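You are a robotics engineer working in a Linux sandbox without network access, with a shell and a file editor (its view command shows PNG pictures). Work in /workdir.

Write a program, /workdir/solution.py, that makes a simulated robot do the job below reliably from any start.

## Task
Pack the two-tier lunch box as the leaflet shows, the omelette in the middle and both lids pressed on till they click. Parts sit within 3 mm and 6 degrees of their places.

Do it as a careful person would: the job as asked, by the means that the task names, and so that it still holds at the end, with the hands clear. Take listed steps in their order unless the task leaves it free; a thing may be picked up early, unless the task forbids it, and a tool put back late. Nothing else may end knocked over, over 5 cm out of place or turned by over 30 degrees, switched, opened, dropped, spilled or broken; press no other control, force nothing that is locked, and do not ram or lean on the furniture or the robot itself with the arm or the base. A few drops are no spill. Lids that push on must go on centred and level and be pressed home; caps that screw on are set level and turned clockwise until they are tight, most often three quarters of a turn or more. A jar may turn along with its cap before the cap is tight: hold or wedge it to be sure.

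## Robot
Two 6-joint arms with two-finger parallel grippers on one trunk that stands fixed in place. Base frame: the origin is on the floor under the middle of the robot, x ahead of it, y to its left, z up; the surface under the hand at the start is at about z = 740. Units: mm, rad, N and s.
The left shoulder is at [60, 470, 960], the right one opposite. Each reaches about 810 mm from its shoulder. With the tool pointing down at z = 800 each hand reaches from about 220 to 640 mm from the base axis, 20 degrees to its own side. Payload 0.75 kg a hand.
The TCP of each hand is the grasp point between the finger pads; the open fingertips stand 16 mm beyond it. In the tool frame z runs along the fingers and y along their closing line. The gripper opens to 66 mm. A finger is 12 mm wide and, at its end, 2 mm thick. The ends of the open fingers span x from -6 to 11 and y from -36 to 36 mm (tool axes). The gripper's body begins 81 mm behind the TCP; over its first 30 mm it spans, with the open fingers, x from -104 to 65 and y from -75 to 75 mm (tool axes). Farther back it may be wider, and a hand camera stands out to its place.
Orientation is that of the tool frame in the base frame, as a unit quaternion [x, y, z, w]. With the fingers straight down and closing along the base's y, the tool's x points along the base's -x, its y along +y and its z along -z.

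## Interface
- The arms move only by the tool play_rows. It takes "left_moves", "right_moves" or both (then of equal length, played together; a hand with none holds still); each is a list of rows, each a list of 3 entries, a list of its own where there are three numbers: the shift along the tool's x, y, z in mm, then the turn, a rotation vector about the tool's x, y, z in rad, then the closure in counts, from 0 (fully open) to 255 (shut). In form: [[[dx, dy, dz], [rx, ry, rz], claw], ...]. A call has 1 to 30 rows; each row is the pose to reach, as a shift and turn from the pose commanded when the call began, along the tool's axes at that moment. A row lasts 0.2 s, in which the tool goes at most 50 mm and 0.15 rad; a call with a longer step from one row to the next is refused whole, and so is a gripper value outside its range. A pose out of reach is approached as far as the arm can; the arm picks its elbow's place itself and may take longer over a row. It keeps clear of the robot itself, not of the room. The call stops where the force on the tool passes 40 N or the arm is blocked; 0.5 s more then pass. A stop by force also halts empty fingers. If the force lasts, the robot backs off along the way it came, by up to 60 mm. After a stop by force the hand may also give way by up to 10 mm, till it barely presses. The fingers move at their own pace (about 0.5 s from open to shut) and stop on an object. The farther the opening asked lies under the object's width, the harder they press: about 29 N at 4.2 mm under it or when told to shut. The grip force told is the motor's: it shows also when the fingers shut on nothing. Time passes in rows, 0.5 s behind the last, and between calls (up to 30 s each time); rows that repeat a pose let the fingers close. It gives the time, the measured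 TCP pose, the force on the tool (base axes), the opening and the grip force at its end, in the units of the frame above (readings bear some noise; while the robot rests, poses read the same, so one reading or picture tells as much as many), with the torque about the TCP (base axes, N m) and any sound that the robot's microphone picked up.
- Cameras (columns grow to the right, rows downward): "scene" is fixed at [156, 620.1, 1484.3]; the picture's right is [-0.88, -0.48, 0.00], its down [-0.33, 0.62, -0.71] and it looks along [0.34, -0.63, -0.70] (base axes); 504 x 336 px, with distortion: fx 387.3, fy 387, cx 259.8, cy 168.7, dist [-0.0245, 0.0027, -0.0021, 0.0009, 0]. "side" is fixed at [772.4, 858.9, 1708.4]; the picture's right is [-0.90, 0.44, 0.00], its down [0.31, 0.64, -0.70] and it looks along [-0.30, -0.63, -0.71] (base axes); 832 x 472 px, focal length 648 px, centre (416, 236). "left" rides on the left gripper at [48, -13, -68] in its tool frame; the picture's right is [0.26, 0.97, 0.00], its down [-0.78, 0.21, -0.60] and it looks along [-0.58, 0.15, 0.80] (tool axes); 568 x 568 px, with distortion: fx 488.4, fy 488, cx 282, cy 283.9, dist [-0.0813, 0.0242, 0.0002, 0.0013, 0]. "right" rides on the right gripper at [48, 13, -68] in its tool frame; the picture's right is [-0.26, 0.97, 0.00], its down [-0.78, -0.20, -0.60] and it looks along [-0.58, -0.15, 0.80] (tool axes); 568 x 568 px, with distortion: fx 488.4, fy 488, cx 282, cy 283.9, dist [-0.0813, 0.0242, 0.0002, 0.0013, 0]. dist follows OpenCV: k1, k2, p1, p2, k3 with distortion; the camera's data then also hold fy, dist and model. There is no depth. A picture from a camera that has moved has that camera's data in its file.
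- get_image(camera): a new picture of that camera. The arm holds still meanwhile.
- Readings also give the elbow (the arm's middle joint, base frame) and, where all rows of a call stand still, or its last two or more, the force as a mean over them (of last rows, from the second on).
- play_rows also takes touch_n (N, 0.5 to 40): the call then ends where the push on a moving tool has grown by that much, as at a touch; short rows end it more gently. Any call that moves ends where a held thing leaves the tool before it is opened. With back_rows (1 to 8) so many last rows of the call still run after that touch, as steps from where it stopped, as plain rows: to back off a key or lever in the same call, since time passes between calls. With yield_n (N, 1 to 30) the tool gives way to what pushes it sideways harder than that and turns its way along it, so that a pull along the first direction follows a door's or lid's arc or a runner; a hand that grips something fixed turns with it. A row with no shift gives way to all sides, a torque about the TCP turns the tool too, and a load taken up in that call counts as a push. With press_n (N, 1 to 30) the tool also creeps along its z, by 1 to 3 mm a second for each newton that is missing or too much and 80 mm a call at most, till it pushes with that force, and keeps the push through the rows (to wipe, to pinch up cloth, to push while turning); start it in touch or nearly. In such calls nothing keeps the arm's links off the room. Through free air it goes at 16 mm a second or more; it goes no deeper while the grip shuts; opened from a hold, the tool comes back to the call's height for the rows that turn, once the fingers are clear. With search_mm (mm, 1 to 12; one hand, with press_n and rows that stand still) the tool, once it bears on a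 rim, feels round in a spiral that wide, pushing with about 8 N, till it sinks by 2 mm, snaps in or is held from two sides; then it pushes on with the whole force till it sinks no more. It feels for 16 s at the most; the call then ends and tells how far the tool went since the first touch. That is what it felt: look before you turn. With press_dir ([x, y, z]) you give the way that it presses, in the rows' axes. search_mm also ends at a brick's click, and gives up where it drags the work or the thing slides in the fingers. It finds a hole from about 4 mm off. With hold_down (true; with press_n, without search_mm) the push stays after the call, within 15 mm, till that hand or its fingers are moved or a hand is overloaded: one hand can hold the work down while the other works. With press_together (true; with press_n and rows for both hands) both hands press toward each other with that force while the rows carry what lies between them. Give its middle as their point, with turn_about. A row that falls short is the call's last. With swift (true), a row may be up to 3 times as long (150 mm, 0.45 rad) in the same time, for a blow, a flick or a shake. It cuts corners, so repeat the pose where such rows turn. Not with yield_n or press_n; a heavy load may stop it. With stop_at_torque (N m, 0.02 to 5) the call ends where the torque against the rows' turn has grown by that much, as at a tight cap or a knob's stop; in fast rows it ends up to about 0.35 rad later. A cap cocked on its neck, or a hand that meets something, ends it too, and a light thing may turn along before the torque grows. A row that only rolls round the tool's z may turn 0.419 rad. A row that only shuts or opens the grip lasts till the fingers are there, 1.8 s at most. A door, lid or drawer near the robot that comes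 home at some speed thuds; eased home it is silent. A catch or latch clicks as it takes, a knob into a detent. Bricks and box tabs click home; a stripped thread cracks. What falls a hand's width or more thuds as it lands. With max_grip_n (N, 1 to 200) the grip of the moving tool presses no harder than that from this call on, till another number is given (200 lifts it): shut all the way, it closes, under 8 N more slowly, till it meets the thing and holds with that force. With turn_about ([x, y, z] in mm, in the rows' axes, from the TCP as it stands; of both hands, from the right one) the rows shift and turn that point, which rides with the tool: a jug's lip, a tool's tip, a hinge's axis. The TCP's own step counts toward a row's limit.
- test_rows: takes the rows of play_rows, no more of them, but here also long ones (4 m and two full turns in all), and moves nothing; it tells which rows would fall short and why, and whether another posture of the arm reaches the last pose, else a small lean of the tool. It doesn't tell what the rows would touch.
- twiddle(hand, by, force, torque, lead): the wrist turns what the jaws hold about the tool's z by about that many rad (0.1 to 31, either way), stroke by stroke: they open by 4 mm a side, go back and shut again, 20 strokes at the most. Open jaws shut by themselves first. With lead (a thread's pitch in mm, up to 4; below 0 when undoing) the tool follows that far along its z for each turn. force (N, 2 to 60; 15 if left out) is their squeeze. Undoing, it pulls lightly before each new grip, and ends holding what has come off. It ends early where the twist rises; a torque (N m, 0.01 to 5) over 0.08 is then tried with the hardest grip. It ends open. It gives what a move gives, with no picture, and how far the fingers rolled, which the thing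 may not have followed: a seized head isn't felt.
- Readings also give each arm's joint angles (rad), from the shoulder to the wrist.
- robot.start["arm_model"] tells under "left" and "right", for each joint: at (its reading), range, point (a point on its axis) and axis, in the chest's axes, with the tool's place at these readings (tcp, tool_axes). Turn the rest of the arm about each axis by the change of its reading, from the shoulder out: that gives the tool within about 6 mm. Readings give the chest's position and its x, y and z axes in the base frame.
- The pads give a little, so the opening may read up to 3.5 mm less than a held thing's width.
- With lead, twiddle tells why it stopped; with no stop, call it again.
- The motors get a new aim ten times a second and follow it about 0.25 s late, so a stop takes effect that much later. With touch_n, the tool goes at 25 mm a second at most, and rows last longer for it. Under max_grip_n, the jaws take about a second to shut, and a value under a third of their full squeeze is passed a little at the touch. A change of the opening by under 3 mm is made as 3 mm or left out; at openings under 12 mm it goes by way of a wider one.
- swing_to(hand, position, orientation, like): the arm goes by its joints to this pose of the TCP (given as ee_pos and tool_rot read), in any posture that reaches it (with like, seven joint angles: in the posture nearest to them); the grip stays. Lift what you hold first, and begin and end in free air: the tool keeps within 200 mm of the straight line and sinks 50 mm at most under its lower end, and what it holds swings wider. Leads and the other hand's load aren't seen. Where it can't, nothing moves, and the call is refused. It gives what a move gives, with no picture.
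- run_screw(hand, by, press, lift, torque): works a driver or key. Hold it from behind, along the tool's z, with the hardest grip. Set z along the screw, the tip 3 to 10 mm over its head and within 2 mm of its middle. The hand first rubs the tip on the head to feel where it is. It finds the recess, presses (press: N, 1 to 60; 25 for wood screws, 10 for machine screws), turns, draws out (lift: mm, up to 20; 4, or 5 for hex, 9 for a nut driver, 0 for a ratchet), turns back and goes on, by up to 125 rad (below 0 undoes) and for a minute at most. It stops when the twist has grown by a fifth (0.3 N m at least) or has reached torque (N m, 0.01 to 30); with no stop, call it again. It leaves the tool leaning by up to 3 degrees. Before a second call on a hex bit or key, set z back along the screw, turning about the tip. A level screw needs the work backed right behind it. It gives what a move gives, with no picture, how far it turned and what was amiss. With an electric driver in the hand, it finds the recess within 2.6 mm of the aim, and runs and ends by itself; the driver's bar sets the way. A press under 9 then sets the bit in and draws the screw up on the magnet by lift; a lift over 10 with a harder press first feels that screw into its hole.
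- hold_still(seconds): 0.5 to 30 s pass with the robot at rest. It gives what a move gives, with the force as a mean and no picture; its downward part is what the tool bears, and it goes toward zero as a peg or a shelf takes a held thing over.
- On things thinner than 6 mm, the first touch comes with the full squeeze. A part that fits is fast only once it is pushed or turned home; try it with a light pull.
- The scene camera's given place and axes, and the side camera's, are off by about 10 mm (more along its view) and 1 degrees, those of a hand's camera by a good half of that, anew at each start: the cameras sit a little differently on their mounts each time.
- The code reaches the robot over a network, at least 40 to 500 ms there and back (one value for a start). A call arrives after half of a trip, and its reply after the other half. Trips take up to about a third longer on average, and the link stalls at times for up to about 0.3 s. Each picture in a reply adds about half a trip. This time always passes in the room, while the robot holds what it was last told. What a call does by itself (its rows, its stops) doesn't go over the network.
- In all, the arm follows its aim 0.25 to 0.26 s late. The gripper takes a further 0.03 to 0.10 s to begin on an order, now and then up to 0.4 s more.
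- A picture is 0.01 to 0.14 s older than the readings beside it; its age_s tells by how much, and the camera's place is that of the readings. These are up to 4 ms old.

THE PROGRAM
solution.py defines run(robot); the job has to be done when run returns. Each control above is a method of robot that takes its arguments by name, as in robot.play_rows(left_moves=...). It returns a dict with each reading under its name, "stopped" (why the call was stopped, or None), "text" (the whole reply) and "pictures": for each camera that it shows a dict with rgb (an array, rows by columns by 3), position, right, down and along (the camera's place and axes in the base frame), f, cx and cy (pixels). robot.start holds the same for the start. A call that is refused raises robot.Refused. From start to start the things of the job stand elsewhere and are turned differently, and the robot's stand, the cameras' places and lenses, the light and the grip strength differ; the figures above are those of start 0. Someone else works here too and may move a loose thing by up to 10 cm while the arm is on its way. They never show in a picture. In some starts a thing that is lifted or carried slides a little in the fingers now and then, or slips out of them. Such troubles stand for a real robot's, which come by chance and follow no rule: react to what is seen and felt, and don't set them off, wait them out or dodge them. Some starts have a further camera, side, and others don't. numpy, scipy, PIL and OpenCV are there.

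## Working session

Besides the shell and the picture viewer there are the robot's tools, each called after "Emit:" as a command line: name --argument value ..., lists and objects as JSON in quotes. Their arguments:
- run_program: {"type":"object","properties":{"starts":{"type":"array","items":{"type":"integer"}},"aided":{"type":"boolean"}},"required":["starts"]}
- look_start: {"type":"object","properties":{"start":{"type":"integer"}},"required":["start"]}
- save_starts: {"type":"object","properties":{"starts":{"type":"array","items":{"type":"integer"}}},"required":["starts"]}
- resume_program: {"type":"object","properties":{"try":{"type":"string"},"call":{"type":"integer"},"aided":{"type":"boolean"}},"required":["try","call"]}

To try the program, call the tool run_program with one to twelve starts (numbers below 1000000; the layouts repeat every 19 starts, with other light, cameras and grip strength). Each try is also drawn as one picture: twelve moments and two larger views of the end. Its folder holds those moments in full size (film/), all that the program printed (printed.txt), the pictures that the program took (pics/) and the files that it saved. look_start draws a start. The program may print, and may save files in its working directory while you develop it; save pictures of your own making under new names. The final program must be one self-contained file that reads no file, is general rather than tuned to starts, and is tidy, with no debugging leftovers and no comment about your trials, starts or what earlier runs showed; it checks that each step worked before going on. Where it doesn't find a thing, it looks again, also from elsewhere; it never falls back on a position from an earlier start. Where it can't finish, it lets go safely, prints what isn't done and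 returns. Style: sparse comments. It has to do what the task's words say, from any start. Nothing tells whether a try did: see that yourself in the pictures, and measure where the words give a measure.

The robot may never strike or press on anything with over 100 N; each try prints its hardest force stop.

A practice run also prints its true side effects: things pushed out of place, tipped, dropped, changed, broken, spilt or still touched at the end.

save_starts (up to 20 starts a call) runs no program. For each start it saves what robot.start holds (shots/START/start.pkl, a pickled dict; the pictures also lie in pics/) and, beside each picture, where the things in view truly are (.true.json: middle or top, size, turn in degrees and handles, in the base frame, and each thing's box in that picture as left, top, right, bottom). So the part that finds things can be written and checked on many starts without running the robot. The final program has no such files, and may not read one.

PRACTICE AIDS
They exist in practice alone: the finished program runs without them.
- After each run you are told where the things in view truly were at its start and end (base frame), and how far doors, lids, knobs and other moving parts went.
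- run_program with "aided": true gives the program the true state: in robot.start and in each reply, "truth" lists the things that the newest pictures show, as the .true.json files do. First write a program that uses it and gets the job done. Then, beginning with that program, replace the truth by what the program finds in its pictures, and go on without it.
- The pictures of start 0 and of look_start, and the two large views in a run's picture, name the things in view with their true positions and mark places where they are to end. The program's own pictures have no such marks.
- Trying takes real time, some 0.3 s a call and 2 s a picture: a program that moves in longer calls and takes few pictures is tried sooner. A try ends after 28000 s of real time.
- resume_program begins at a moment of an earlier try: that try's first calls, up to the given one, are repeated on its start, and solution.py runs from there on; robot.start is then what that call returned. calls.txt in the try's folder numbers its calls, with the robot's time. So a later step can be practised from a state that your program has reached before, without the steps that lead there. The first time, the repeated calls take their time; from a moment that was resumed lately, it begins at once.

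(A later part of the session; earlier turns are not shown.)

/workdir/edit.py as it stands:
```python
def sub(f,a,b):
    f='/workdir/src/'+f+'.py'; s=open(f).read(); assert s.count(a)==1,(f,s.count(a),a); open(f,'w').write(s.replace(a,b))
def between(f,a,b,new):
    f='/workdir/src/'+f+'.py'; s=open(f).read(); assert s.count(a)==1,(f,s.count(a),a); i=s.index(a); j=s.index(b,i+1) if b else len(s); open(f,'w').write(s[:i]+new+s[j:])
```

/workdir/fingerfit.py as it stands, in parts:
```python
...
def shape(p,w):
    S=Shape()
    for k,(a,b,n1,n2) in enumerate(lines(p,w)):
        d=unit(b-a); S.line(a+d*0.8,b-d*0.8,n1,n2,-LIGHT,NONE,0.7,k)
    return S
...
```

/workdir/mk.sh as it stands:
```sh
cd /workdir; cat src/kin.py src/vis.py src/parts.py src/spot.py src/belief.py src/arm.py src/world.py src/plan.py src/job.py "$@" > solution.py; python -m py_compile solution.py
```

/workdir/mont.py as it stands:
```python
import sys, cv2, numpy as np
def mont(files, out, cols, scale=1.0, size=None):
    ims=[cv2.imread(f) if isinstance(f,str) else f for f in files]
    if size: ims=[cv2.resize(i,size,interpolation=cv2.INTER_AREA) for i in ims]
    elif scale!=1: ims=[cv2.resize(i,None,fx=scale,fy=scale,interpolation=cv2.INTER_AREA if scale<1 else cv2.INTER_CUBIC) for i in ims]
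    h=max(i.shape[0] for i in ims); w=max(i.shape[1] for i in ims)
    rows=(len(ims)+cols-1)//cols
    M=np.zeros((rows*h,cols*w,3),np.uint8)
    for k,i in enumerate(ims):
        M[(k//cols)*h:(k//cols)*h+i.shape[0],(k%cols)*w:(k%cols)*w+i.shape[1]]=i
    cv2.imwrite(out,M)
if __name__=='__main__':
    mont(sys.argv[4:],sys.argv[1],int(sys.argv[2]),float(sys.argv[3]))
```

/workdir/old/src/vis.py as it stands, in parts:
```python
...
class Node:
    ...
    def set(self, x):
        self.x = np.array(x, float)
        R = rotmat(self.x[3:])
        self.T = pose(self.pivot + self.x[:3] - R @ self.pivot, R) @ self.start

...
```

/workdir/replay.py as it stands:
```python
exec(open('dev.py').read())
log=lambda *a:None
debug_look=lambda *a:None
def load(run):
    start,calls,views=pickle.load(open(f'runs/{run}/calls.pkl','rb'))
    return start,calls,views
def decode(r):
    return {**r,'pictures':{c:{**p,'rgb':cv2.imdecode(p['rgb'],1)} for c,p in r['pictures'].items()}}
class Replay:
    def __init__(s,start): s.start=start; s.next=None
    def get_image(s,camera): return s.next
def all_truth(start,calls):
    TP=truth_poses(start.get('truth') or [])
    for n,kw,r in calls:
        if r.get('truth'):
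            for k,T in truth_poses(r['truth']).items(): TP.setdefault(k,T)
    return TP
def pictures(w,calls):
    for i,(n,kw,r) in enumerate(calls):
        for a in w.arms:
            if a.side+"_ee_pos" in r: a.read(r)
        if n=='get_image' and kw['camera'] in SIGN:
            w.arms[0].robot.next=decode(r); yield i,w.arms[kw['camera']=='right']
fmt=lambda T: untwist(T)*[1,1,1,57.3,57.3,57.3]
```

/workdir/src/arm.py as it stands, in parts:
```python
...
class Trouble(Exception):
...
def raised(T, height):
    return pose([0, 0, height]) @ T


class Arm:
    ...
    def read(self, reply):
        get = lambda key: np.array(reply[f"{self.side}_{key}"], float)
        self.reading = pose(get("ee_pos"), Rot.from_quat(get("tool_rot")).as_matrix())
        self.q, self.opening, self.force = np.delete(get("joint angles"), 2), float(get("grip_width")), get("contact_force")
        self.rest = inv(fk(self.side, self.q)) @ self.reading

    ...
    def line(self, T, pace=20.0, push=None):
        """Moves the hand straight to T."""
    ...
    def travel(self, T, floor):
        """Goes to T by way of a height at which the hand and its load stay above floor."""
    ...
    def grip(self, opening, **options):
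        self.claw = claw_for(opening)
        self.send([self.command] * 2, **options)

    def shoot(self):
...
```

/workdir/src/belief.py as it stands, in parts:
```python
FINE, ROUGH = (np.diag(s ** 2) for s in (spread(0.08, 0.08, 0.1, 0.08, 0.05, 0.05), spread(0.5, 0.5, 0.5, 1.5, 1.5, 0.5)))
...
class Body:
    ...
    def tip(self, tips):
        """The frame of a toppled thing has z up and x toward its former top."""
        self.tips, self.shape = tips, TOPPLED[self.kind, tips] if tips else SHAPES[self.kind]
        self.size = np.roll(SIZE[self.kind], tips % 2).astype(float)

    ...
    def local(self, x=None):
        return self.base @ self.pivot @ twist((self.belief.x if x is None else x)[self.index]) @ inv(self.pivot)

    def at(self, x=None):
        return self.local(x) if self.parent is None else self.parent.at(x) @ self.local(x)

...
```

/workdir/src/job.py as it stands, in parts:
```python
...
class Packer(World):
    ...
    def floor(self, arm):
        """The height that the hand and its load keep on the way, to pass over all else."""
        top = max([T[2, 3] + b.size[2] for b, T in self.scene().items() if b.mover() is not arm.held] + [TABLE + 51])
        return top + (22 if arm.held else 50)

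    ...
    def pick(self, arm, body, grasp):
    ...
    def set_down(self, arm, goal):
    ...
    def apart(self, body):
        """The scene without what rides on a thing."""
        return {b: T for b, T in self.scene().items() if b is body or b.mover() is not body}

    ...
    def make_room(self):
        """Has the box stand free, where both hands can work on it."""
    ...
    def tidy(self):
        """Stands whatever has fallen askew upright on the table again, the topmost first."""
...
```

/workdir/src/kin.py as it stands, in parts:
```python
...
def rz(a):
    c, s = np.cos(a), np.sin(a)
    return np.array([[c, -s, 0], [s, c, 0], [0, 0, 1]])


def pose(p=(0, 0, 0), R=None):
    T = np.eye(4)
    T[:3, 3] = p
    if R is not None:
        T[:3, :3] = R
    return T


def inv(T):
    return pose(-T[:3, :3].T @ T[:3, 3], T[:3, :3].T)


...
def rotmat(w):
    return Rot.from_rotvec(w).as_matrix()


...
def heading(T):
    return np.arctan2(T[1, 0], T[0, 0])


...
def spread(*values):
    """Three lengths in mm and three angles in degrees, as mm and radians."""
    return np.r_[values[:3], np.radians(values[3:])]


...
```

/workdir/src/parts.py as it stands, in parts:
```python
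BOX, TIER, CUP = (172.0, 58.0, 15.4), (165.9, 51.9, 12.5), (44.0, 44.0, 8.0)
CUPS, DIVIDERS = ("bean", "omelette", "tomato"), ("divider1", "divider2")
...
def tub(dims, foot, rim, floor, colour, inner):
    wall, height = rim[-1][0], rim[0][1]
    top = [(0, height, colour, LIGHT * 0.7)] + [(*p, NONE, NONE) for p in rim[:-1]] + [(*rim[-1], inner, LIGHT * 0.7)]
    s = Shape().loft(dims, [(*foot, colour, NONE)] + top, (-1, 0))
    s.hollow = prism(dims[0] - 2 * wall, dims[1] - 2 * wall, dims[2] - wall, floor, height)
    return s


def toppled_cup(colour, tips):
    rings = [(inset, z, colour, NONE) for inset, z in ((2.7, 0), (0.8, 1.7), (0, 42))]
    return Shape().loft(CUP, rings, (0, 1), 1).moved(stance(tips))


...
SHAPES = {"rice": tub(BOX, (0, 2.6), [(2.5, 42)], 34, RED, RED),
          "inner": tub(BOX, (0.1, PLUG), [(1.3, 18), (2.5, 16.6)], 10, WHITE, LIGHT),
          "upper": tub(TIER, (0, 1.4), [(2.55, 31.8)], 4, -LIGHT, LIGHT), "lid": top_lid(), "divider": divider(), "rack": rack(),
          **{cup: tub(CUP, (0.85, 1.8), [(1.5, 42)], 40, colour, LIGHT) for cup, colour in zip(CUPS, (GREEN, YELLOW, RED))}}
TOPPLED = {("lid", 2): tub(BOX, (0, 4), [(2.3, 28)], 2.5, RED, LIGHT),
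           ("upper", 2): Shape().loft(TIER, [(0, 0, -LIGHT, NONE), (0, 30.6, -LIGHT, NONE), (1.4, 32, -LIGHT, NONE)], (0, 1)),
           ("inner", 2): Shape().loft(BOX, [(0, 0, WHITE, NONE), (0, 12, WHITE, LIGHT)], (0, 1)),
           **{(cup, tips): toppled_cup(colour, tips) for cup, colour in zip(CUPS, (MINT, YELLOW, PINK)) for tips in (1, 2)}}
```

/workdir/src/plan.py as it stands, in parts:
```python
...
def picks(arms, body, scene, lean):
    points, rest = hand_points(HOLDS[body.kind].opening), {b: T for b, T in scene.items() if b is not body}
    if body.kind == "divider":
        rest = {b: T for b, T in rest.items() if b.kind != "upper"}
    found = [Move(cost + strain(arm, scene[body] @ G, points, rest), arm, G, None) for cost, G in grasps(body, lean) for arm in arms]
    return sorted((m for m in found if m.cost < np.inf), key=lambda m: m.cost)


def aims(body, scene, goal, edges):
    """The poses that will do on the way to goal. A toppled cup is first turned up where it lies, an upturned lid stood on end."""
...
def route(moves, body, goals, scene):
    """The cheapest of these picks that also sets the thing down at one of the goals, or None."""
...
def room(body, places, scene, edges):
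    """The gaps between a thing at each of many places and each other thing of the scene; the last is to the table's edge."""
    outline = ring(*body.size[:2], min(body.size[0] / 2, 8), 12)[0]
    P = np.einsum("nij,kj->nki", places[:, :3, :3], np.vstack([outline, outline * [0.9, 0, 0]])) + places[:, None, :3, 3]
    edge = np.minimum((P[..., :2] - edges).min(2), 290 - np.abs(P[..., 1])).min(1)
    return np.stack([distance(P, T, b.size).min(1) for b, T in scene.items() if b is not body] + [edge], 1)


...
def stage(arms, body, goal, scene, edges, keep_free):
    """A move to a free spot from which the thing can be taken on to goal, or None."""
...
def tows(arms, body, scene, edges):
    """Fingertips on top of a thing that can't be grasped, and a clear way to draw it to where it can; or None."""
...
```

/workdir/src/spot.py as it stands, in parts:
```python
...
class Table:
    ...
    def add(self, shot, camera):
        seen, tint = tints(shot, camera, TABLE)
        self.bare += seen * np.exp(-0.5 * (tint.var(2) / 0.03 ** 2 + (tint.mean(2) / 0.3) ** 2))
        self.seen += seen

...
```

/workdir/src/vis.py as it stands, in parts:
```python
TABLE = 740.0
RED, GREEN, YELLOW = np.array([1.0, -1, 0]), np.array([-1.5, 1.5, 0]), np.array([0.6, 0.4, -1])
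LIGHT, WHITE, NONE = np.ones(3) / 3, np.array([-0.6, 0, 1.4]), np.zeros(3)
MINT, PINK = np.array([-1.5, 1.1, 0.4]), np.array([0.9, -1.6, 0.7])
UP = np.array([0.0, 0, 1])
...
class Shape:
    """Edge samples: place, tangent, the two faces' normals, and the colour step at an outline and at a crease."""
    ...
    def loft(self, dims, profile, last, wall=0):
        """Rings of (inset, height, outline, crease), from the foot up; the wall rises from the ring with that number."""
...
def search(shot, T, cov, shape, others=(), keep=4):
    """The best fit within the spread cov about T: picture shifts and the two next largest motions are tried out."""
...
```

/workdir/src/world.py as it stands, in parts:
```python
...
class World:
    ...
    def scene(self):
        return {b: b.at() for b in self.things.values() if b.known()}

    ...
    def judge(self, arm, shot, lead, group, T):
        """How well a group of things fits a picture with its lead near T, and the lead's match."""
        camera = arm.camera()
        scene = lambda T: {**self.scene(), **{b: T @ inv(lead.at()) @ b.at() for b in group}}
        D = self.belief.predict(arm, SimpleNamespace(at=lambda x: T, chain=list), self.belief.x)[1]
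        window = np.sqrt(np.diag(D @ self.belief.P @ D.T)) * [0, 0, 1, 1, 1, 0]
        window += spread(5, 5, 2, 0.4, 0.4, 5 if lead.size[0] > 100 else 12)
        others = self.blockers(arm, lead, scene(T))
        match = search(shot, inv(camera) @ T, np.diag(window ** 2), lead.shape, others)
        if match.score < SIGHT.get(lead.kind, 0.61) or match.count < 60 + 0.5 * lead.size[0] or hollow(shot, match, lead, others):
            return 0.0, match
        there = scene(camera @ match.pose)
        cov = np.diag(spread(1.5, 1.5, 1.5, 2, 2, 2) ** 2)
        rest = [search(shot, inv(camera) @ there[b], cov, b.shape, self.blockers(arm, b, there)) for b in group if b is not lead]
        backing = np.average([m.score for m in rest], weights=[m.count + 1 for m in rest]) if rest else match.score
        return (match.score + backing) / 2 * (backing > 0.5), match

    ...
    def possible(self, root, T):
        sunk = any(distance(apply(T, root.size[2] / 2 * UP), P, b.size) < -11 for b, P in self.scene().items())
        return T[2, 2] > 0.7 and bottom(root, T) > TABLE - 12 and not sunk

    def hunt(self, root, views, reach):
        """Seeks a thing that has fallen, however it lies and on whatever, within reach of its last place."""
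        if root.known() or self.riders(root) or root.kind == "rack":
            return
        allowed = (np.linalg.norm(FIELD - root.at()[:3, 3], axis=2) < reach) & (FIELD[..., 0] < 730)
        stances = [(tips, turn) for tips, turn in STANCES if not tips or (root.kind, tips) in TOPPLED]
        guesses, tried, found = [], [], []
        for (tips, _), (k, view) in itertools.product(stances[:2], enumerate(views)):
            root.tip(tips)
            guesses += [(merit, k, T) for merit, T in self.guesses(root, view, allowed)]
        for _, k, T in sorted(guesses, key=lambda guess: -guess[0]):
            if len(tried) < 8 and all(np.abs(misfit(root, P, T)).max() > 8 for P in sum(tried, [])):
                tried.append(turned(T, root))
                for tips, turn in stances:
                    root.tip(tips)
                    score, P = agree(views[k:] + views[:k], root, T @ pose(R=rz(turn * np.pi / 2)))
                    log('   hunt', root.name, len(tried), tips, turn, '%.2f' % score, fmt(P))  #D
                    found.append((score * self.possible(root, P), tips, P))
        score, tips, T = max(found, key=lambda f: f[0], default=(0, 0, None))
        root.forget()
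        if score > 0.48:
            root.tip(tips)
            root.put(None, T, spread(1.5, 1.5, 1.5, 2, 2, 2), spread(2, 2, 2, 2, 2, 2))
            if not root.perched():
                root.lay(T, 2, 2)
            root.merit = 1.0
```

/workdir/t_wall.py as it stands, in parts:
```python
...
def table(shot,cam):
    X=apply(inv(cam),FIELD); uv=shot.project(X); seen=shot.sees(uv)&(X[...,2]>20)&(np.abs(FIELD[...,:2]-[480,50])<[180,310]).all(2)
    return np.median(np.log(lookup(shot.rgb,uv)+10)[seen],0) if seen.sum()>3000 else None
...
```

Emit:
run_program --starts '[13,8,2]' --aided true

```text
start 13: the program ran to its end; ended at 660 s after 151 calls; force stops 0; side effects: none; picture: runs/028_start13/film.png
truly, at the start (base frame, mm): rice tier middle [480.0, 143.0, 761.0], turned 178.0 degrees; upper tier middle [470.0, 390.0, 756.0], turned -96.0 degrees; divider middle [294.0, 224.0, 770.0], turned -159.0 degrees; divider middle [308.0, 184.0, 770.0], turned -159.0 degrees; bean cup middle [339.0, 64.0, 761.0], turned -119.0 degrees; omelette cup middle [295.0, -54.0, 761.0], turned 134.0 degrees; tomato cup middle [331.0, -134.0, 761.0], turned -137.0 degrees; inner lid middle [571.0, 223.0, 749.0], turned -177.0 degrees; lunch box lid middle [552.0, -15.0, 754.0], turned -133.0 degrees; filter spout middle [375.0, 528.0, 811.0], turned -90.0 degrees; divider rack middle [301.0, 204.0, 751.0], turned -69.0 degrees; filter housing middle [550.0, 575.0, 805.0], turned 90.0 degrees; spout stand middle [375.0, 575.0, 753.0], turned -90.0 degrees; cartridge stopper middle [375.0, 615.0, 771.0], turned 90.0 degrees
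truly, at the end (base frame, mm): rice tier middle [480.0, 143.0, 761.0], turned 178.0 degrees; upper tier middle [470.0, 390.0, 756.0], turned -96.0 degrees; divider middle [294.0, 224.0, 770.0], turned -159.0 degrees; divider middle [308.0, 184.0, 770.0], turned -159.0 degrees; bean cup middle [339.0, 64.0, 761.0], turned -119.0 degrees; omelette cup middle [295.0, -54.0, 761.0], turned 134.0 degrees; tomato cup middle [331.0, -134.0, 761.0], turned -137.0 degrees; inner lid middle [425.0, -76.0, 749.0], turned 113.0 degrees; lunch box lid middle [552.0, -15.0, 754.0], turned -133.0 degrees; filter spout middle [375.0, 528.0, 811.0], turned -90.0 degrees; divider rack middle [301.0, 204.0, 751.0], turned -69.0 degrees; brass flame ring middle [415.0, -530.0, 747.0], turned 90.0 degrees; spout stand middle [375.0, 575.0, 753.0], turned -90.0 degrees; cartridge stopper middle [375.0, 615.0, 771.0], turned 90.0 degrees; filter housing middle [550.0, 575.0, 805.0], turned 90.0 degrees; enamel drip dish middle [550.0, -585.0, 749.0], turned 90.0 degrees
after over inner 2
after tidy inner 0
Trouble: the upper can't be reached.
Trouble: the upper can't be reached.
Trouble: the upper can't be reached.
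Trouble: the upper can't be reached.
Trouble: the upper can't be reached.
Trouble: the upper can't be reached.
Trouble: the upper can't be reached.
Trouble: the upper can't be reached.
Trouble: the upper can't be reached.
after over upper 0
after tidy upper 0
Not packed: test.

start 8: the program ran to its end; ended at 415 s after 107 calls; force stops 0; side effects: none; picture: runs/028_start8/film.png
truly, at the start (base frame, mm): rice tier middle [505.0, -30.0, 761.0], turned 175.0 degrees; upper tier middle [423.0, 361.0, 756.0], turned -66.0 degrees; divider middle [385.0, 206.0, 770.0], turned 179.0 degrees; divider middle [384.0, 164.0, 770.0], turned 179.0 degrees; bean cup middle [305.0, -58.0, 761.0], turned 6.0 degrees; omelette cup middle [611.0, 69.0, 761.0], turned 142.0 degrees; tomato cup middle [366.0, 80.0, 761.0], turned 158.0 degrees; inner lid middle [499.0, 142.0, 749.0], turned 110.0 degrees; lunch box lid middle [499.0, -178.0, 754.0], turned -62.0 degrees; divider rack middle [385.0, 185.0, 751.0], turned -91.0 degrees; brass flame ring middle [415.0, -530.0, 747.0], turned 90.0 degrees
truly, at the end (base frame, mm): rice tier middle [505.0, -30.0, 761.0], turned 175.0 degrees; upper tier middle [423.0, 361.0, 756.0], turned -66.0 degrees; divider middle [385.0, 206.0, 770.0], turned 179.0 degrees; divider middle [384.0, 164.0, 770.0], turned 179.0 degrees; bean cup middle [305.0, -58.0, 761.0], turned 6.0 degrees; omelette cup middle [611.0, 69.0, 761.0], turned 142.0 degrees; tomato cup middle [366.0, 80.0, 761.0], turned 158.0 degrees; inner lid middle [481.0, 147.0, 749.0], turned -112.0 degrees; lunch box lid middle [499.0, -178.0, 754.0], turned -62.0 degrees; filter spout middle [375.0, 528.0, 811.0], turned -90.0 degrees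; divider rack middle [385.0, 185.0, 751.0], turned -91.0 degrees; brass flame ring middle [415.0, -530.0, 747.0], turned 90.0 degrees; spout stand middle [375.0, 575.0, 753.0], turned -90.0 degrees; cartridge stopper middle [375.0, 615.0, 771.0], turned 90.0 degrees; filter housing middle [550.0, 575.0, 805.0], turned 90.0 degrees; burner head middle [415.0, -625.0, 755.0], turned 90.0 degrees
after over inner 0
after tidy inner 0
Trouble: the upper can't be reached.
Trouble: the upper can't be reached.
Trouble: the upper can't be reached.
Trouble: the upper can't be reached.
Trouble: the upper can't be reached.
Trouble: the upper can't be reached.
Trouble: the upper can't be reached.
Trouble: the upper can't be reached.
Trouble: the upper can't be reached.
after over upper 0
after tidy upper 0
Not packed: test.

start 2: the program ran to its end; ended at 817 s after 192 calls; force stops 0; side effects: none; picture: runs/028_start2/film.png
truly, at the start (base frame, mm): rice tier middle [552.0, -133.0, 761.0], turned -48.0 degrees; upper tier middle [562.0, 240.0, 756.0], turned 101.0 degrees; divider middle [410.0, 165.0, 770.0], turned -151.0 degrees; divider middle [430.0, 128.0, 770.0], turned -151.0 degrees; bean cup middle [689.0, -284.0, 761.0], turned 158.0 degrees; omelette cup middle [526.0, 19.0, 761.0], turned -8.0 degrees; tomato cup middle [403.0, -109.0, 761.0], turned 24.0 degrees; inner lid middle [621.0, 100.0, 749.0], turned 178.0 degrees; lunch box lid middle [471.0, -272.0, 754.0], turned 3.0 degrees; divider rack middle [420.0, 147.0, 751.0], turned -61.0 degrees; brass flame ring middle [515.0, -680.0, 747.0], turned 90.0 degrees
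truly, at the end (base frame, mm): rice tier middle [552.0, -133.0, 761.0], turned -48.0 degrees; upper tier middle [476.0, 11.0, 756.0], turned 0.0 degrees; divider middle [410.0, 165.0, 770.0], turned -151.0 degrees; divider middle [430.0, 128.0, 770.0], turned -151.0 degrees; bean cup middle [689.0, -284.0, 761.0], turned 158.0 degrees; omelette cup middle [615.0, -24.0, 761.0], turned -8.0 degrees; tomato cup middle [403.0, -109.0, 761.0], turned 24.0 degrees; inner lid middle [621.0, 100.0, 749.0], turned 178.0 degrees; lunch box lid middle [471.0, -272.0, 754.0], turned 3.0 degrees; filter spout middle [475.0, 378.0, 811.0], turned -90.0 degrees; cartridge stopper middle [475.0, 465.0, 771.0], turned 90.0 degrees; spout stand middle [475.0, 425.0, 753.0], turned -90.0 degrees; divider rack middle [420.0, 147.0, 751.0], turned -61.0 degrees; filter housing middle [650.0, 425.0, 805.0], turned 90.0 degrees
Trouble: the omelette isn't where it was.
Trouble: the inner can't be reached.
Trouble: the inner can't be reached.
Trouble: the inner can't be reached.
Trouble: the inner can't be reached.
Trouble: the inner can't be reached.
Trouble: the inner can't be reached.
Trouble: the inner can't be reached.
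Trouble: the inner can't be reached.
after over inner 0
after tidy inner 0
after over upper 2
after tidy upper 0
Not packed: test.
```

```bash
cd /workdir && for s in 13 8 2; do echo == $s; grep "CHAOS\|TROUBLE\|fetch\|aside\|>>\| new \(inner\|upper\)" runs/028_start$s/log.txt | grep -v "can't be reached" | cut -c1-170 | uniq | head -24; grep " hunt " runs/028_start$s/log.txt | sort -k7 -n -r | awk '{print $1,$3,$5,$7}' | sort -k1,1 -k3,3 -k4,4nr | awk '!s[$1 $3]++'; done; grep "spot inner" runs/028_start8/log.txt | tail -5
```

```text
== 13
[5]    new inner [574.6 219.1   2.2] 1.2049119068368697
[7]    new upper [475.8 381.3  82.8] 1.071948715325119
[20] CHAOS over inner
[42] CHAOS over inner
[42] fetch inner right 133.04669715851284 [  55.3   -0.    20.2 -163.1    0.    76.1] [430.   40.  826.   69.3 -69.3  69.3]
[90] CHAOS tips 2 [426.7 -60.4 740.    0.    0.   90.4]
[94] CHAOS closeup inner
[98] CHAOS closeup inner
[98] fetch inner right 90.64213707052946 [-56.6   0.   17.8 171.7  -0.   54.1]
[134]    new inner [424.4 -85.7 -67.5] 1.1436583597441383
[134] CHAOS tips 0 [424.3 -85.6 740.    0.   -0.  -67.5]
[134] CHAOS over upper
[136] CHAOS over upper
[138] CHAOS over upper
[140] CHAOS over upper
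[142] CHAOS over upper
[144] CHAOS over upper
[146] CHAOS over upper
[148] CHAOS over upper
[150] CHAOS over upper
[150] CHAOS tips 0 [476.2 379.7 740.   -0.   -0.   83. ]
[90] inner 0 0.55
[90] inner 2 0.75
== 8
[5]    new inner [505.3 156.5 -66.8] 1.1982891884272364
[7]    new upper [415.8 350.2 -62.7] 1.1253640371673694
[20] CHAOS over inner
[43] CHAOS over inner
[43] fetch inner left 121.50310702002267 [  57.6    0.    17.2   -0.  -140.    -0. ] [451.7  57.6 826.  -85.5 -57.1 -85.5]
[82]    new inner [ 481.9  141.  -112.7] 1.0347388537157376
[82] CHAOS tips 0 [ 481.7  141.1  740.    -0.    -0.  -112.7]
[85] CHAOS closeup inner
[89] CHAOS closeup inner
[89] CHAOS tips 0 [ 480.9  143.2  740.    -0.     0.  -112.8]
[89] CHAOS over upper
[91] CHAOS over upper
[93] CHAOS over upper
[95] CHAOS over upper
[97] CHAOS over upper
[99] CHAOS over upper
[101] CHAOS over upper
[103] CHAOS over upper
[105] CHAOS over upper
[105] CHAOS tips 0 [427.4 358.8 740.    0.   -0.  -66.2]
== 2
[5]    new inner [623.8 107.8  -1.1] 1.0660713133581843
[5]    new upper [567.5 246.1 -78.5] 1.0356817833128338
[20] CHAOS over inner
[20] aside upper left 7.204151754178052 [  1.   0.  31.   0. 173.   0.] [430.   0. 740.   0.   0. -45.]
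[42] CHAOS over inner
[42] aside omelette right 48.93435678446019 [  -0.    -6.2   48.8 -108.5  108.5   32.2] [ 470. -180.  740.    0.    0.   45.]
[47] TROUBLE the omelette isn't where it was
[53] CHAOS over inner
[55] CHAOS over inner
[57] CHAOS over inner
[59] CHAOS over inner
[61] CHAOS over inner
[63] CHAOS over inner
[65] CHAOS over inner
[67] CHAOS over inner
[67] CHAOS tips 0 [620.1  97.7 740.   -0.    0.   -1.4]
[67] CHAOS over upper
[93] CHAOS over upper
[93] fetch upper left 84.34178195013199 [  57.6    0.    24.2   -0.  -140.    -0. ] [590.   0. 823.  -0. -90.  -0.]
[145] CHAOS tips 2 [478.    5.5 740.    0.    0.    0.8]
[149] CHAOS closeup upper
[153] CHAOS closeup upper
[153] fetch upper left 86.53501866200037 [-57.6   0.   24.2 169.2  -0.   61.6]
[191]    new upper [ 475.8    8.1 -179.7] 0.8714256189787412
[145] upper 0 0.45
[145] upper 2 0.74
[78]    spot inner [ 482.  144. -114.] 0.85 0.00 0.67 244
[78]    spot inner [707.  45. -84.] 0.68 0.00 0.36 278
[80]    spot inner [ 479.  141. -114.] 0.85 0.00 0.56 262
[82]    spot inner [ 482.  141. -114.] 0.80 0.80 0.80 173
[82]    spot inner [701. 165. -90.] 0.66 0.00 0.31 268
```

```bash
cd /workdir && export OMP_NUM_THREADS=1; cat > t_pic.py <<'EOF'
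exec(open('replay.py').read())
ims=[]
for a in sys.argv[2:]:
    run,n=a.split(':'); start,calls,views=load(run); r=decode(calls[int(n)-1][2]); p=list(r['pictures'].values())[0]
    ims.append((255*(p['rgb'][...,::-1]/255)**.7).astype(np.uint8))
while len(ims)%3: ims.append(ims[0]*0)
cv2.imwrite(sys.argv[1],np.vstack([np.hstack(ims[k:k+3]) for k in range(0,len(ims),3)]))
EOF
python t_pic.py tmp.png 028_start13:94 028_start13:98 028_start8:85 028_start8:89 028_start2:149 028_start2:153; grep -h "^\[\(85\|89\)\] look" runs/028_start8/log.txt | cut -c1-200;  grep -h "^\[\(94\|98\)\] look" runs/028_start13/log.txt | cut -c1-200; grep -h "^\[\(149\|153\)\] look" runs/028_start2/log.txt | cut -c1-200
```

```text
[85] look left inner*:0.51 omelette:0.80 divider2:0.87  | inner true [481.0, 147.0, 749.0] -112.0 tilt 180 d [ 0.1 -3.8 -0. ]
[89] look left inner*:0.42 omelette:0.77 rice:0.76  | inner true [481.0, 147.0, 749.0] -112.0 tilt 180 d [-0.1 -3.8 -0. ]
[94] look right inner*:0.67 lid:0.83  | inner true [426.0, -51.0, 749.0] 91.0 tilt 180 d [ 0.6 -9.4  0. ]
[98] look right inner*:0.74 lid:0.69 rice:0.59  | inner true [426.0, -51.0, 749.0] 91.0 tilt 180 d [ 0.5 -9.3  0. ]
[149] look left upper*:0.67 omelette:0.70 inner:0.91 
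[153] look left upper*:0.87 rice:0.71 
```

View /workdir/tmp.png

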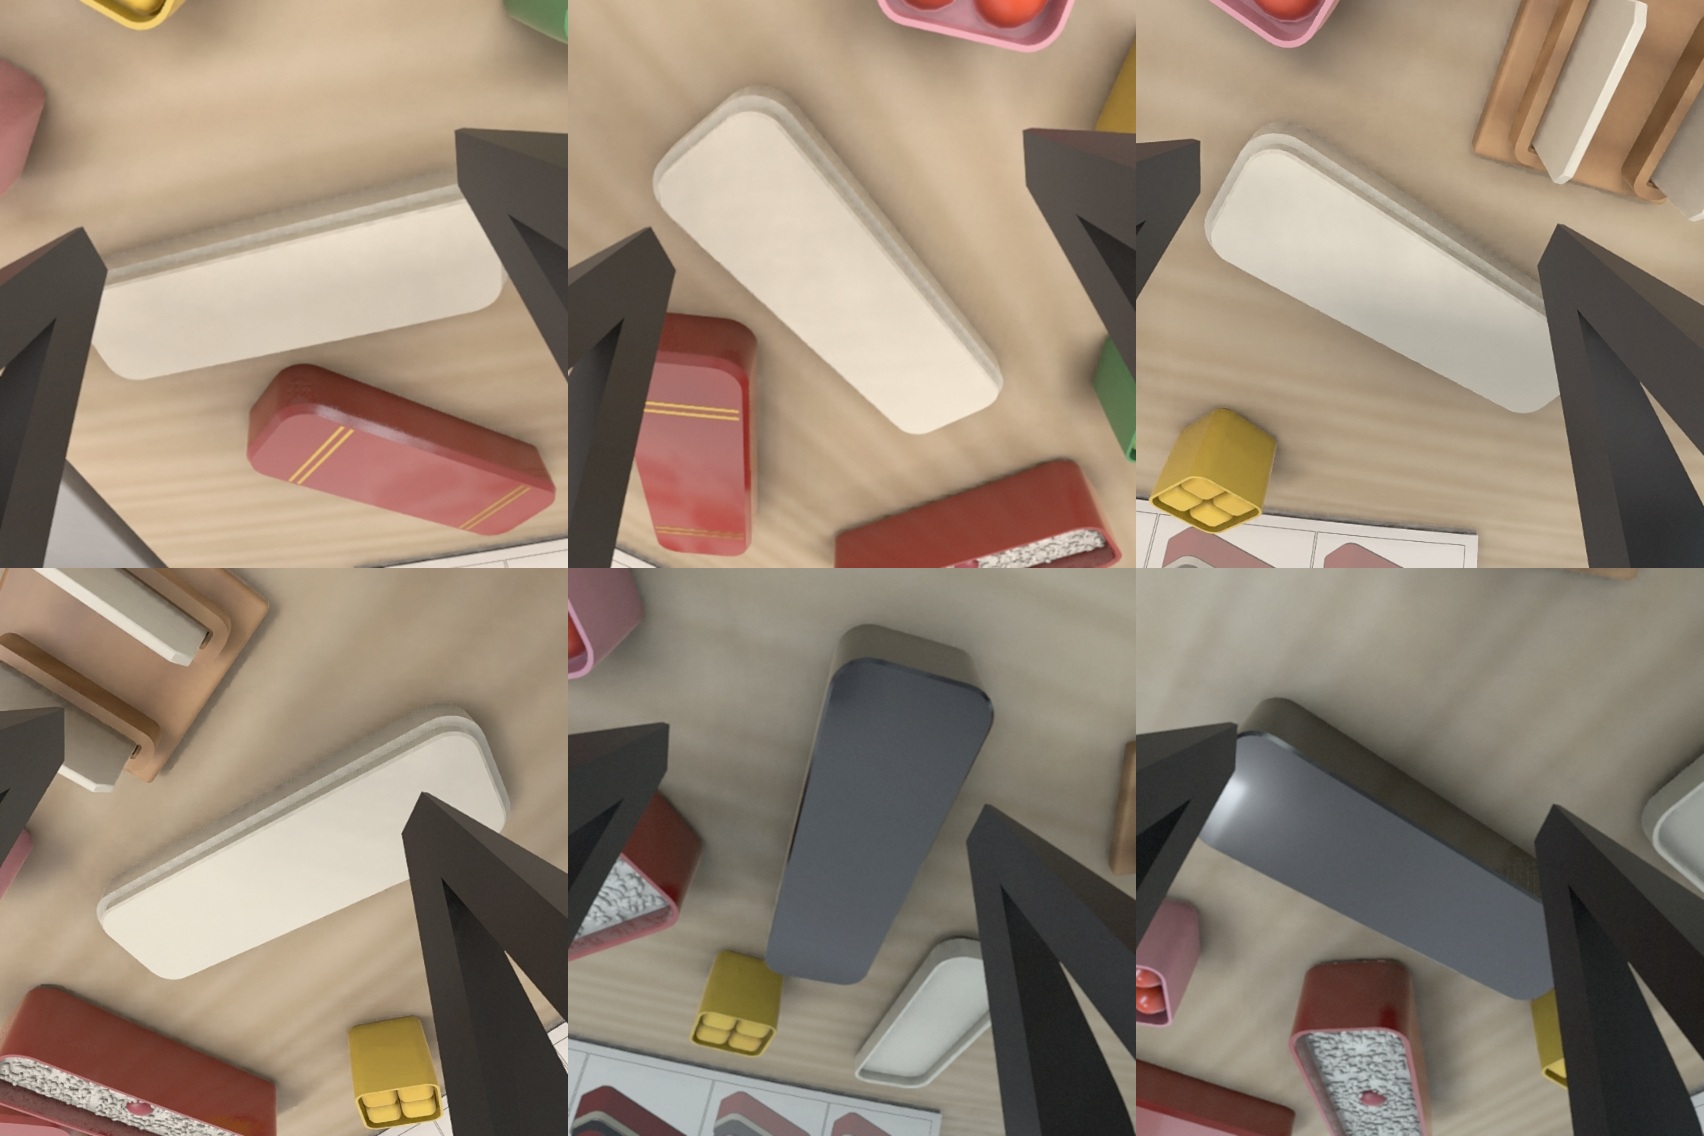

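```bash
cd /workdir && export OMP_NUM_THREADS=1 OPENBLAS_NUM_THREADS=1; cat dev.py | head -20; cat > t_up.py <<'EOF'
exec(open('replay.py').read())
cands={}
for ins in (2.6,3.2):
  for ch in (0,1.2):
    s=Shape().loft(BOX,[(0,0,WHITE,NONE),(0,12,WHITE,LIGHT)],(0,1))
    s.loft((172-2*ins,58-2*ins,15.4-ins),[(0,12,NONE,NONE),(0,18-ch,WHITE,LIGHT*(ch==0))]+([(ch,18,WHITE,LIGHT)] if ch else []),(0,1))
    cands[ins,ch]=s
for ins in (2.6,3.5,4.2):
    cands['cone',ins]=Shape().loft(BOX,[(0,0,WHITE,NONE),(0,12,WHITE,LIGHT*.7),(ins,18,WHITE,LIGHT)],(0,1))
cands['plain']=TOPPLED['inner',2]; cands['upright']=SHAPES['inner']
print(list(cands))
for run,ns in (('028_start13',range(78,108)),('028_start8',range(76,92))):
    start,calls,views=load(run); w=World(Replay(start)); V={v[0]:v for v in views}
    T0=[v for v in views if v[0]==(94 if '13' in run else 85)][0][5]['inner']
    for i,arm in pictures(w,calls):
        v=V.get(i+1)
        if not v or i+1 not in ns: continue
        arm.mount=v[3]; arm.mount_score=1; shot=arm.shoot(); T=inv(v[2])@v[5].get('inner',T0)
        ms=[search(shot,T,np.diag(spread(3,3,2,2,2,3)**2),s,[]) for s in cands.values()]
        print(run,i+1,round(T[2,3]),' '.join('%.2f'%m.score for m in ms),ms[-1].count)
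EOF
python t_up.py
```

```text
import sys,pickle,glob,json,time,os
for _f in ('kin','vis','parts','spot','belief','arm','world'): exec(compile(open(f'/workdir/src/{_f}.py').read(),_f+'.py','exec'))
from mont import mont
np.set_printoptions(precision=2,suppress=True,linewidth=200)
TNAMES={'rice tier':'rice','upper tier':'upper','inner lid':'inner','lunch box lid':'lid','bean cup':'bean','omelette cup':'omelette','tomato cup':'tomato','divider':'divider','divider rack':'rack'}
def truth_poses(things):
    out={}
    for t in things:
        if t["name"] in TNAMES:
            n=TNAMES[t['name']]; k=n+('2' if n in out else '')
            out[k]=pose([*t['centre'][:2],t['foot_top_z'][0]],rz(np.radians(t['yaw']+(90 if n=='divider' else 0))))
    return out
def tool(r,h): return pose(r[h+'_ee_pos'], Rot.from_quat(r[h+'_tool_rot']).as_matrix())
def draw(shot,items,scale=1,im=None,gamma=.7):
    if im is None: im=cv2.resize((255*(shot.rgb[...,::-1]/255)**gamma).astype(np.uint8),None,fx=scale,fy=scale,interpolation=cv2.INTER_CUBIC)
    for T,shape,others in items:
        e=trace(shot,T,shape,others)
        if not len(e.uv): continue
        d,s=steps(shot,e,3); s=(s*np.exp(-.5*(d/1.2)**2)).max(1)
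        for u,s in zip(e.uv,s): cv2.circle(im,tuple(((u+.5)*scale*16-8).round().astype(int)),12,(255,255,0) if s>.4 else (255,0,255),-1,cv2.LINE_AA,4)
[(2.6, 0), (2.6, 1.2), (3.2, 0), (3.2, 1.2), ('cone', 2.6), ('cone', 3.5), ('cone', 4.2), 'plain', 'upright']
028_start13 78 344 0.79 0.76 0.80 0.68 0.74 0.77 0.70 0.82 0.58 260
028_start13 80 378 0.78 0.78 0.81 0.73 0.75 0.78 0.70 0.78 0.56 274
028_start13 82 309 0.75 0.75 0.79 0.67 0.70 0.76 0.70 0.80 0.57 260
028_start13 85 329 0.74 0.77 0.78 0.76 0.72 0.76 0.72 0.79 0.56 264
028_start13 87 347 0.80 0.80 0.82 0.77 0.78 0.81 0.78 0.83 0.61 276
028_start13 90 300 0.72 0.66 0.71 0.62 0.70 0.68 0.64 0.69 0.49 197
028_start13 94 200 0.78 0.68 0.76 0.74 0.76 0.71 0.71 0.77 0.49 189
028_start13 98 202 0.74 0.77 0.80 0.74 0.70 0.77 0.66 0.77 0.54 265
028_start13 103 171 0.68 0.63 0.75 0.69 0.65 0.78 0.71 0.89 0.84 78
028_start13 105 126 0.76 0.59 0.70 0.65 0.70 0.75 0.68 0.90 0.83 61
028_start8 78 335 0.81 0.75 0.78 0.75 0.76 0.79 0.81 0.87 0.66 244
028_start8 80 371 0.75 0.81 0.81 0.75 0.73 0.78 0.74 0.76 0.55 262
028_start8 82 295 0.79 0.80 0.83 0.78 0.79 0.86 0.80 0.91 0.79 173
028_start8 85 206 0.74 0.74 0.80 0.76 0.74 0.79 0.70 0.82 0.58 206
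028_start8 89 204 0.70 0.64 0.75 0.72 0.69 0.72 0.68 0.74 0.54 239
```

```bash
cd /workdir && export OMP_NUM_THREADS=1 OPENBLAS_NUM_THREADS=1; cat > t_up2.py <<'EOF'
exec(open('replay.py').read())
s=Shape().loft(BOX,[(0,0,WHITE,NONE),(0,12,WHITE,LIGHT)],(0,1)); s.loft((165.6,51.6,12.2),[(0,12,NONE,NONE),(0,18,WHITE,LIGHT)],(0,1))
alts={'inner':[TOPPLED['inner',2],s],'upper':[TOPPLED['upper',2]],'lid':[TOPPLED['lid',2]]}
out=[]
for f in sorted(glob.glob('runs/02[12]_*/calls.pkl')+glob.glob('runs/023_*/calls.pkl'))[int(sys.argv[1])::2][:12]:
    run=f.split('/')[1]; start,calls,views=load(run); w=World(Replay(start)); V={v[0]:v for v in views}
    for i,arm in pictures(w,calls[:22]):
        v=V.get(i+1)
        if not v: continue
        arm.mount=v[3]; arm.mount_score=1; shot=arm.shoot(); sc={w.things[k]:T for k,T in v[5].items()}
        for k in alts:
            if k not in v[5]: continue
            others=[(inv(T)@v[2],b.shape) for b,T in sc.items() if b.name!=k]
            m=search(shot,inv(v[2])@v[5][k],np.diag(spread(3,3,2,1,1,3)**2),SHAPES[k],others)
            if m.count<146: continue
            ms=[search(shot,m.pose,np.diag(spread(2,2,2,1,1,1)**2),a,others).score for a in alts[k]]
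            out.append((k,run,i+1,m.score,m.count,*ms))
pickle.dump(out,open(f'up2_{sys.argv[1]}.pkl','wb'))
EOF
(python t_up2.py 0 & python t_up2.py 1; wait); python - <<'EOF'
import pickle,numpy as np
o=sum([pickle.load(open(f'/workdir/up2_{k}.pkl','rb')) for k in (0,1)],[])
np.set_printoptions(precision=2,suppress=True)
for k in ('inner','upper','lid'):
    a=np.array([r[3:] for r in o if r[0]==k]); print(k,len(a),'own',np.percentile(a[:,0],[0,5,50,95]))
    for j in range(2,a.shape[1]): print('   alt-own',np.percentile(a[:,j]-a[:,0],[5,50,80,90,95,100]),(a[:,j]>a[:,0]).mean())
EOF
```

```text
inner 65 own [0.82 0.88 0.94 0.96]
   alt-own [-0.01  0.    0.01  0.02  0.02  0.03] 0.676923076923077
   alt-own [-0.34 -0.21 -0.18 -0.17 -0.15 -0.13] 0.0
upper 59 own [0.58 0.63 0.73 0.85]
   alt-own [0.02 0.1  0.16 0.18 0.19 0.21] 1.0
lid 66 own [0.03 0.67 0.83 0.89]
   alt-own [-0.44 -0.3  -0.25 -0.2  -0.16 -0.01] 0.0
```

```bash
cd /workdir && export OMP_NUM_THREADS=1 OPENBLAS_NUM_THREADS=1; python - <<'EOF'
from edit import *
between('parts','TOPPLED = {',None,'''TOPPLED = {("lid", 2): tub(BOX, (0, 4), [(2.3, 28)], 2.5, RED, LIGHT),
           ("upper", 2): Shape().loft(TIER, [(0, 0, -LIGHT, NONE), (0, 30.6, -LIGHT, NONE), (1.4, 32, -LIGHT, NONE)], (0, 1)),
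           ("inner", 2): Shape().loft(BOX, [(0, 0, WHITE, NONE), (0, 12, WHITE, LIGHT)], (0, 1))
                                .loft((165.6, 51.6, 12.2), [(0, 12, NONE, NONE), (0, 18, WHITE, LIGHT)], (0, 1)),
           **{(cup, tips): toppled_cup(colour, tips) for cup, colour in zip(CUPS, (MINT, YELLOW, PINK)) for tips in (1, 2)}}
''')
sub('world','''        there = scene(camera @ match.pose)
''','''        if lead.kind == "inner" and search(shot, match.pose, ROUGH, TOPPLED["inner", 2], others).score > match.score:
            return 0.0, match
        there = scene(camera @ match.pose)
''')
sub('world','''                    found.append((score * self.possible(root, P), tips, P))
''','''                    # The upper tier's bare base has no edge of its own, so it fits the open side too.
                    found.append((score * self.possible(root, P) * (0.75 if tips and root.kind == "upper" else 1), tips, P))
''')
EOF
cat > t_flip4.py <<'EOF'
exec(open('replay.py').read())
import re
for _f in ('plan',): exec(compile(open(f'/workdir/src/{_f}.py').read(),_f+'.py','exec'))
ALOFT=pose([360,0,890]); rng=np.random.default_rng(1)
for f in sorted(glob.glob('runs/02[123]_*/calls.pkl'))[int(sys.argv[1])::2][:12]:
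    run=f.split('/')[1]; start,calls,views=load(run); L=open(f'runs/{run}/log.txt').read(); w=World(Replay(start))
    edges=tuple(map(float,re.search(r'site \(np.float64\((.*?)\), np.float64\((.*?)\)',L).groups()))
    for k in ('inner','upper'):
        m=re.search(r'\[(\d+)\] fetch '+k,L)
        if not m: continue
        v=[v for v in views if v[0]<=int(m[1])][-1]; scene={w.things[n]:T for n,T in v[5].items()}; b=w.things[k]
        if b not in scene: continue
        b.tip(2); p0=scene[b][:2,3]; p1=scene[w.things['rice']][:2,3]
        for _ in range(200):
            scene[b]=pose([*(p0+(p1-p0)*rng.uniform(0,.6)+rng.normal(0,30,2)),TABLE],rz(heading(v[5][k])+rng.normal(0,.5)))
            if room(b,scene[b][None],scene,edges).min()>2: break
        t=time.time(); goals=aims(b,scene,ALOFT,edges); mv=picks(w.arms,b,scene,20); m=route(mv,b,goals,scene); how='direct'
        if not m: m=stage(w.arms,b,ALOFT,scene,edges,{}); how='stage'
        if not m: m=route(picks(w.arms,b,scene,40),b,goals,scene); how='lean40'
        if not m: m=tows(w.arms,b,scene,edges); how='tow'
        if not m: how='NONE'
        print(how,run,k,fmt(scene[b])[[0,1,5]].round().tolist(),len(goals),len(mv),len(picks(w.arms,b,scene,40)),'%.1fs'%(time.time()-t),flush=True)
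        b.tip(0)
EOF
(timeout 550 python t_flip4.py 0 > f0.txt & timeout 550 python t_flip4.py 1 >f1.txt; wait); cat f0.txt f1.txt | sort
```

```text
direct 021_start13 upper [405.0, 197.0, 93.0] 296 16 105 0.8s
direct 021_start15 inner [465.0, 104.0, 61.0] 224 18 86 0.6s
direct 021_start17 upper [526.0, 194.0, 82.0] 440 18 104 0.9s
direct 021_start18 upper [407.0, 146.0, 72.0] 292 12 74 1.0s
direct 022_start29 upper [431.0, 166.0, 37.0] 292 19 112 0.7s
direct 022_start30 upper [566.0, 198.0, -60.0] 972 9 60 0.6s
direct 022_start32 inner [548.0, 201.0, 9.0] 332 10 61 0.7s
direct 022_start32 upper [432.0, 198.0, 93.0] 352 18 107 0.9s
direct 023_start30 upper [527.0, 155.0, -103.0] 452 16 96 0.7s
direct 023_start33 upper [468.0, 117.0, -103.0] 564 19 120 1.1s
direct 023_start35 upper [488.0, 156.0, 55.0] 280 19 112 0.6s
stage 021_start10 upper [463.0, 133.0, 20.0] 308 6 36 5.4s
stage 021_start11 inner [475.0, 96.0, -128.0] 308 15 85 16.7s
stage 021_start11 upper [534.0, 169.0, -43.0] 424 6 35 1.7s
stage 021_start13 inner [434.0, 154.0, 5.0] 292 14 78 6.9s
stage 021_start15 upper [397.0, 144.0, -17.0] 264 6 32 3.9s
stage 021_start16 inner [483.0, 93.0, -39.0] 104 4 28 33.8s
stage 021_start16 upper [481.0, 167.0, 31.0] 256 14 82 1.9s
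stage 021_start17 inner [492.0, 174.0, -38.0] 396 4 27 1.8s
stage 021_start18 inner [470.0, 92.0, 35.0] 184 12 53 45.0s
stage 021_start80 inner [543.0, 96.0, -24.0] 128 6 22 11.0s
stage 022_start30 inner [413.0, -27.0, -30.0] 844 18 99 3.7s
stage 022_start31 upper [488.0, 189.0, -29.0] 472 5 32 1.8s
stage 023_start29 upper [422.0, 217.0, -32.0] 288 6 37 6.4s
stage 023_start30 inner [417.0, 18.0, 24.0] 844 14 89 3.3s
stage 023_start33 inner [339.0, 132.0, -46.0] 140 6 33 1.5s
stage 023_start35 inner [441.0, 138.0, 11.0] 104 14 74 43.1s
tow 021_start10 inner [495.0, -165.0, 17.0] 136 8 42 86.5s
tow 021_start80 upper [588.0, 221.0, 24.0] 140 8 53 65.2s
tow 022_start29 inner [446.0, -121.0, -39.0] 152 8 55 85.3s
tow 022_start31 inner [375.0, 129.0, -42.0] 296 6 40 104.8s
tow 023_start29 inner [493.0, -123.0, 11.0] 140 8 49 84.7s
```

```bash
cd /workdir && cat > src/exp11.py <<'EOF'


_pack=Packer.pack; DONE=set()
def pack(s,body,x):
    if body.kind in ('inner','upper','lid') and body not in DONE:
        s.tidy(); s.make_room(); DONE.add(body)
        for k in range(2):
            body.tips=2; scene=s.apart(body); goals=aims(body,scene,ALOFT,s.table.edges())
            rng=np.random.default_rng(int(abs(body.at()[0,3]*10))); some=[goals[i] for i in rng.permutation(len(goals))[:60]]
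            picked=picks(s.arms,body,scene,20); move=route(picked,body,some,scene) or route(picked,body,goals,scene)
            if move or k: break
            aside=stage(s.arms,body,ALOFT,scene,s.table.edges(),{}); body.tips=0
            if not aside: break
            s.pick(aside.arm,body,aside.grasp); s.set_down(aside.arm,aside.goal)
        body.tips=0
        log('CHAOS',body.name,bool(move))
        if move:
            arm=move.arm; s.pick(arm,body,move.grasp); hand=raised(move.goal,15)@inv(body.local())
            arm.travel(raised(hand,20),s.floor(arm)); arm.line(hand)
            lean=rotmat(np.cross(UP,move.goal[:3,2])*0.25)
            arm.line(pose(hand[:3,3],lean@hand[:3,:3]),8)
            arm.grip(66); arm.line(raised(arm.at(),60)); arm.grip(0); arm.adrift=True
            raise Trouble('dropped on purpose')
    _pack(s,body,x)
Packer.pack=pack
EOF
sh mk.sh src/dbg.py src/exp11.py
```

```text
(no output)
```

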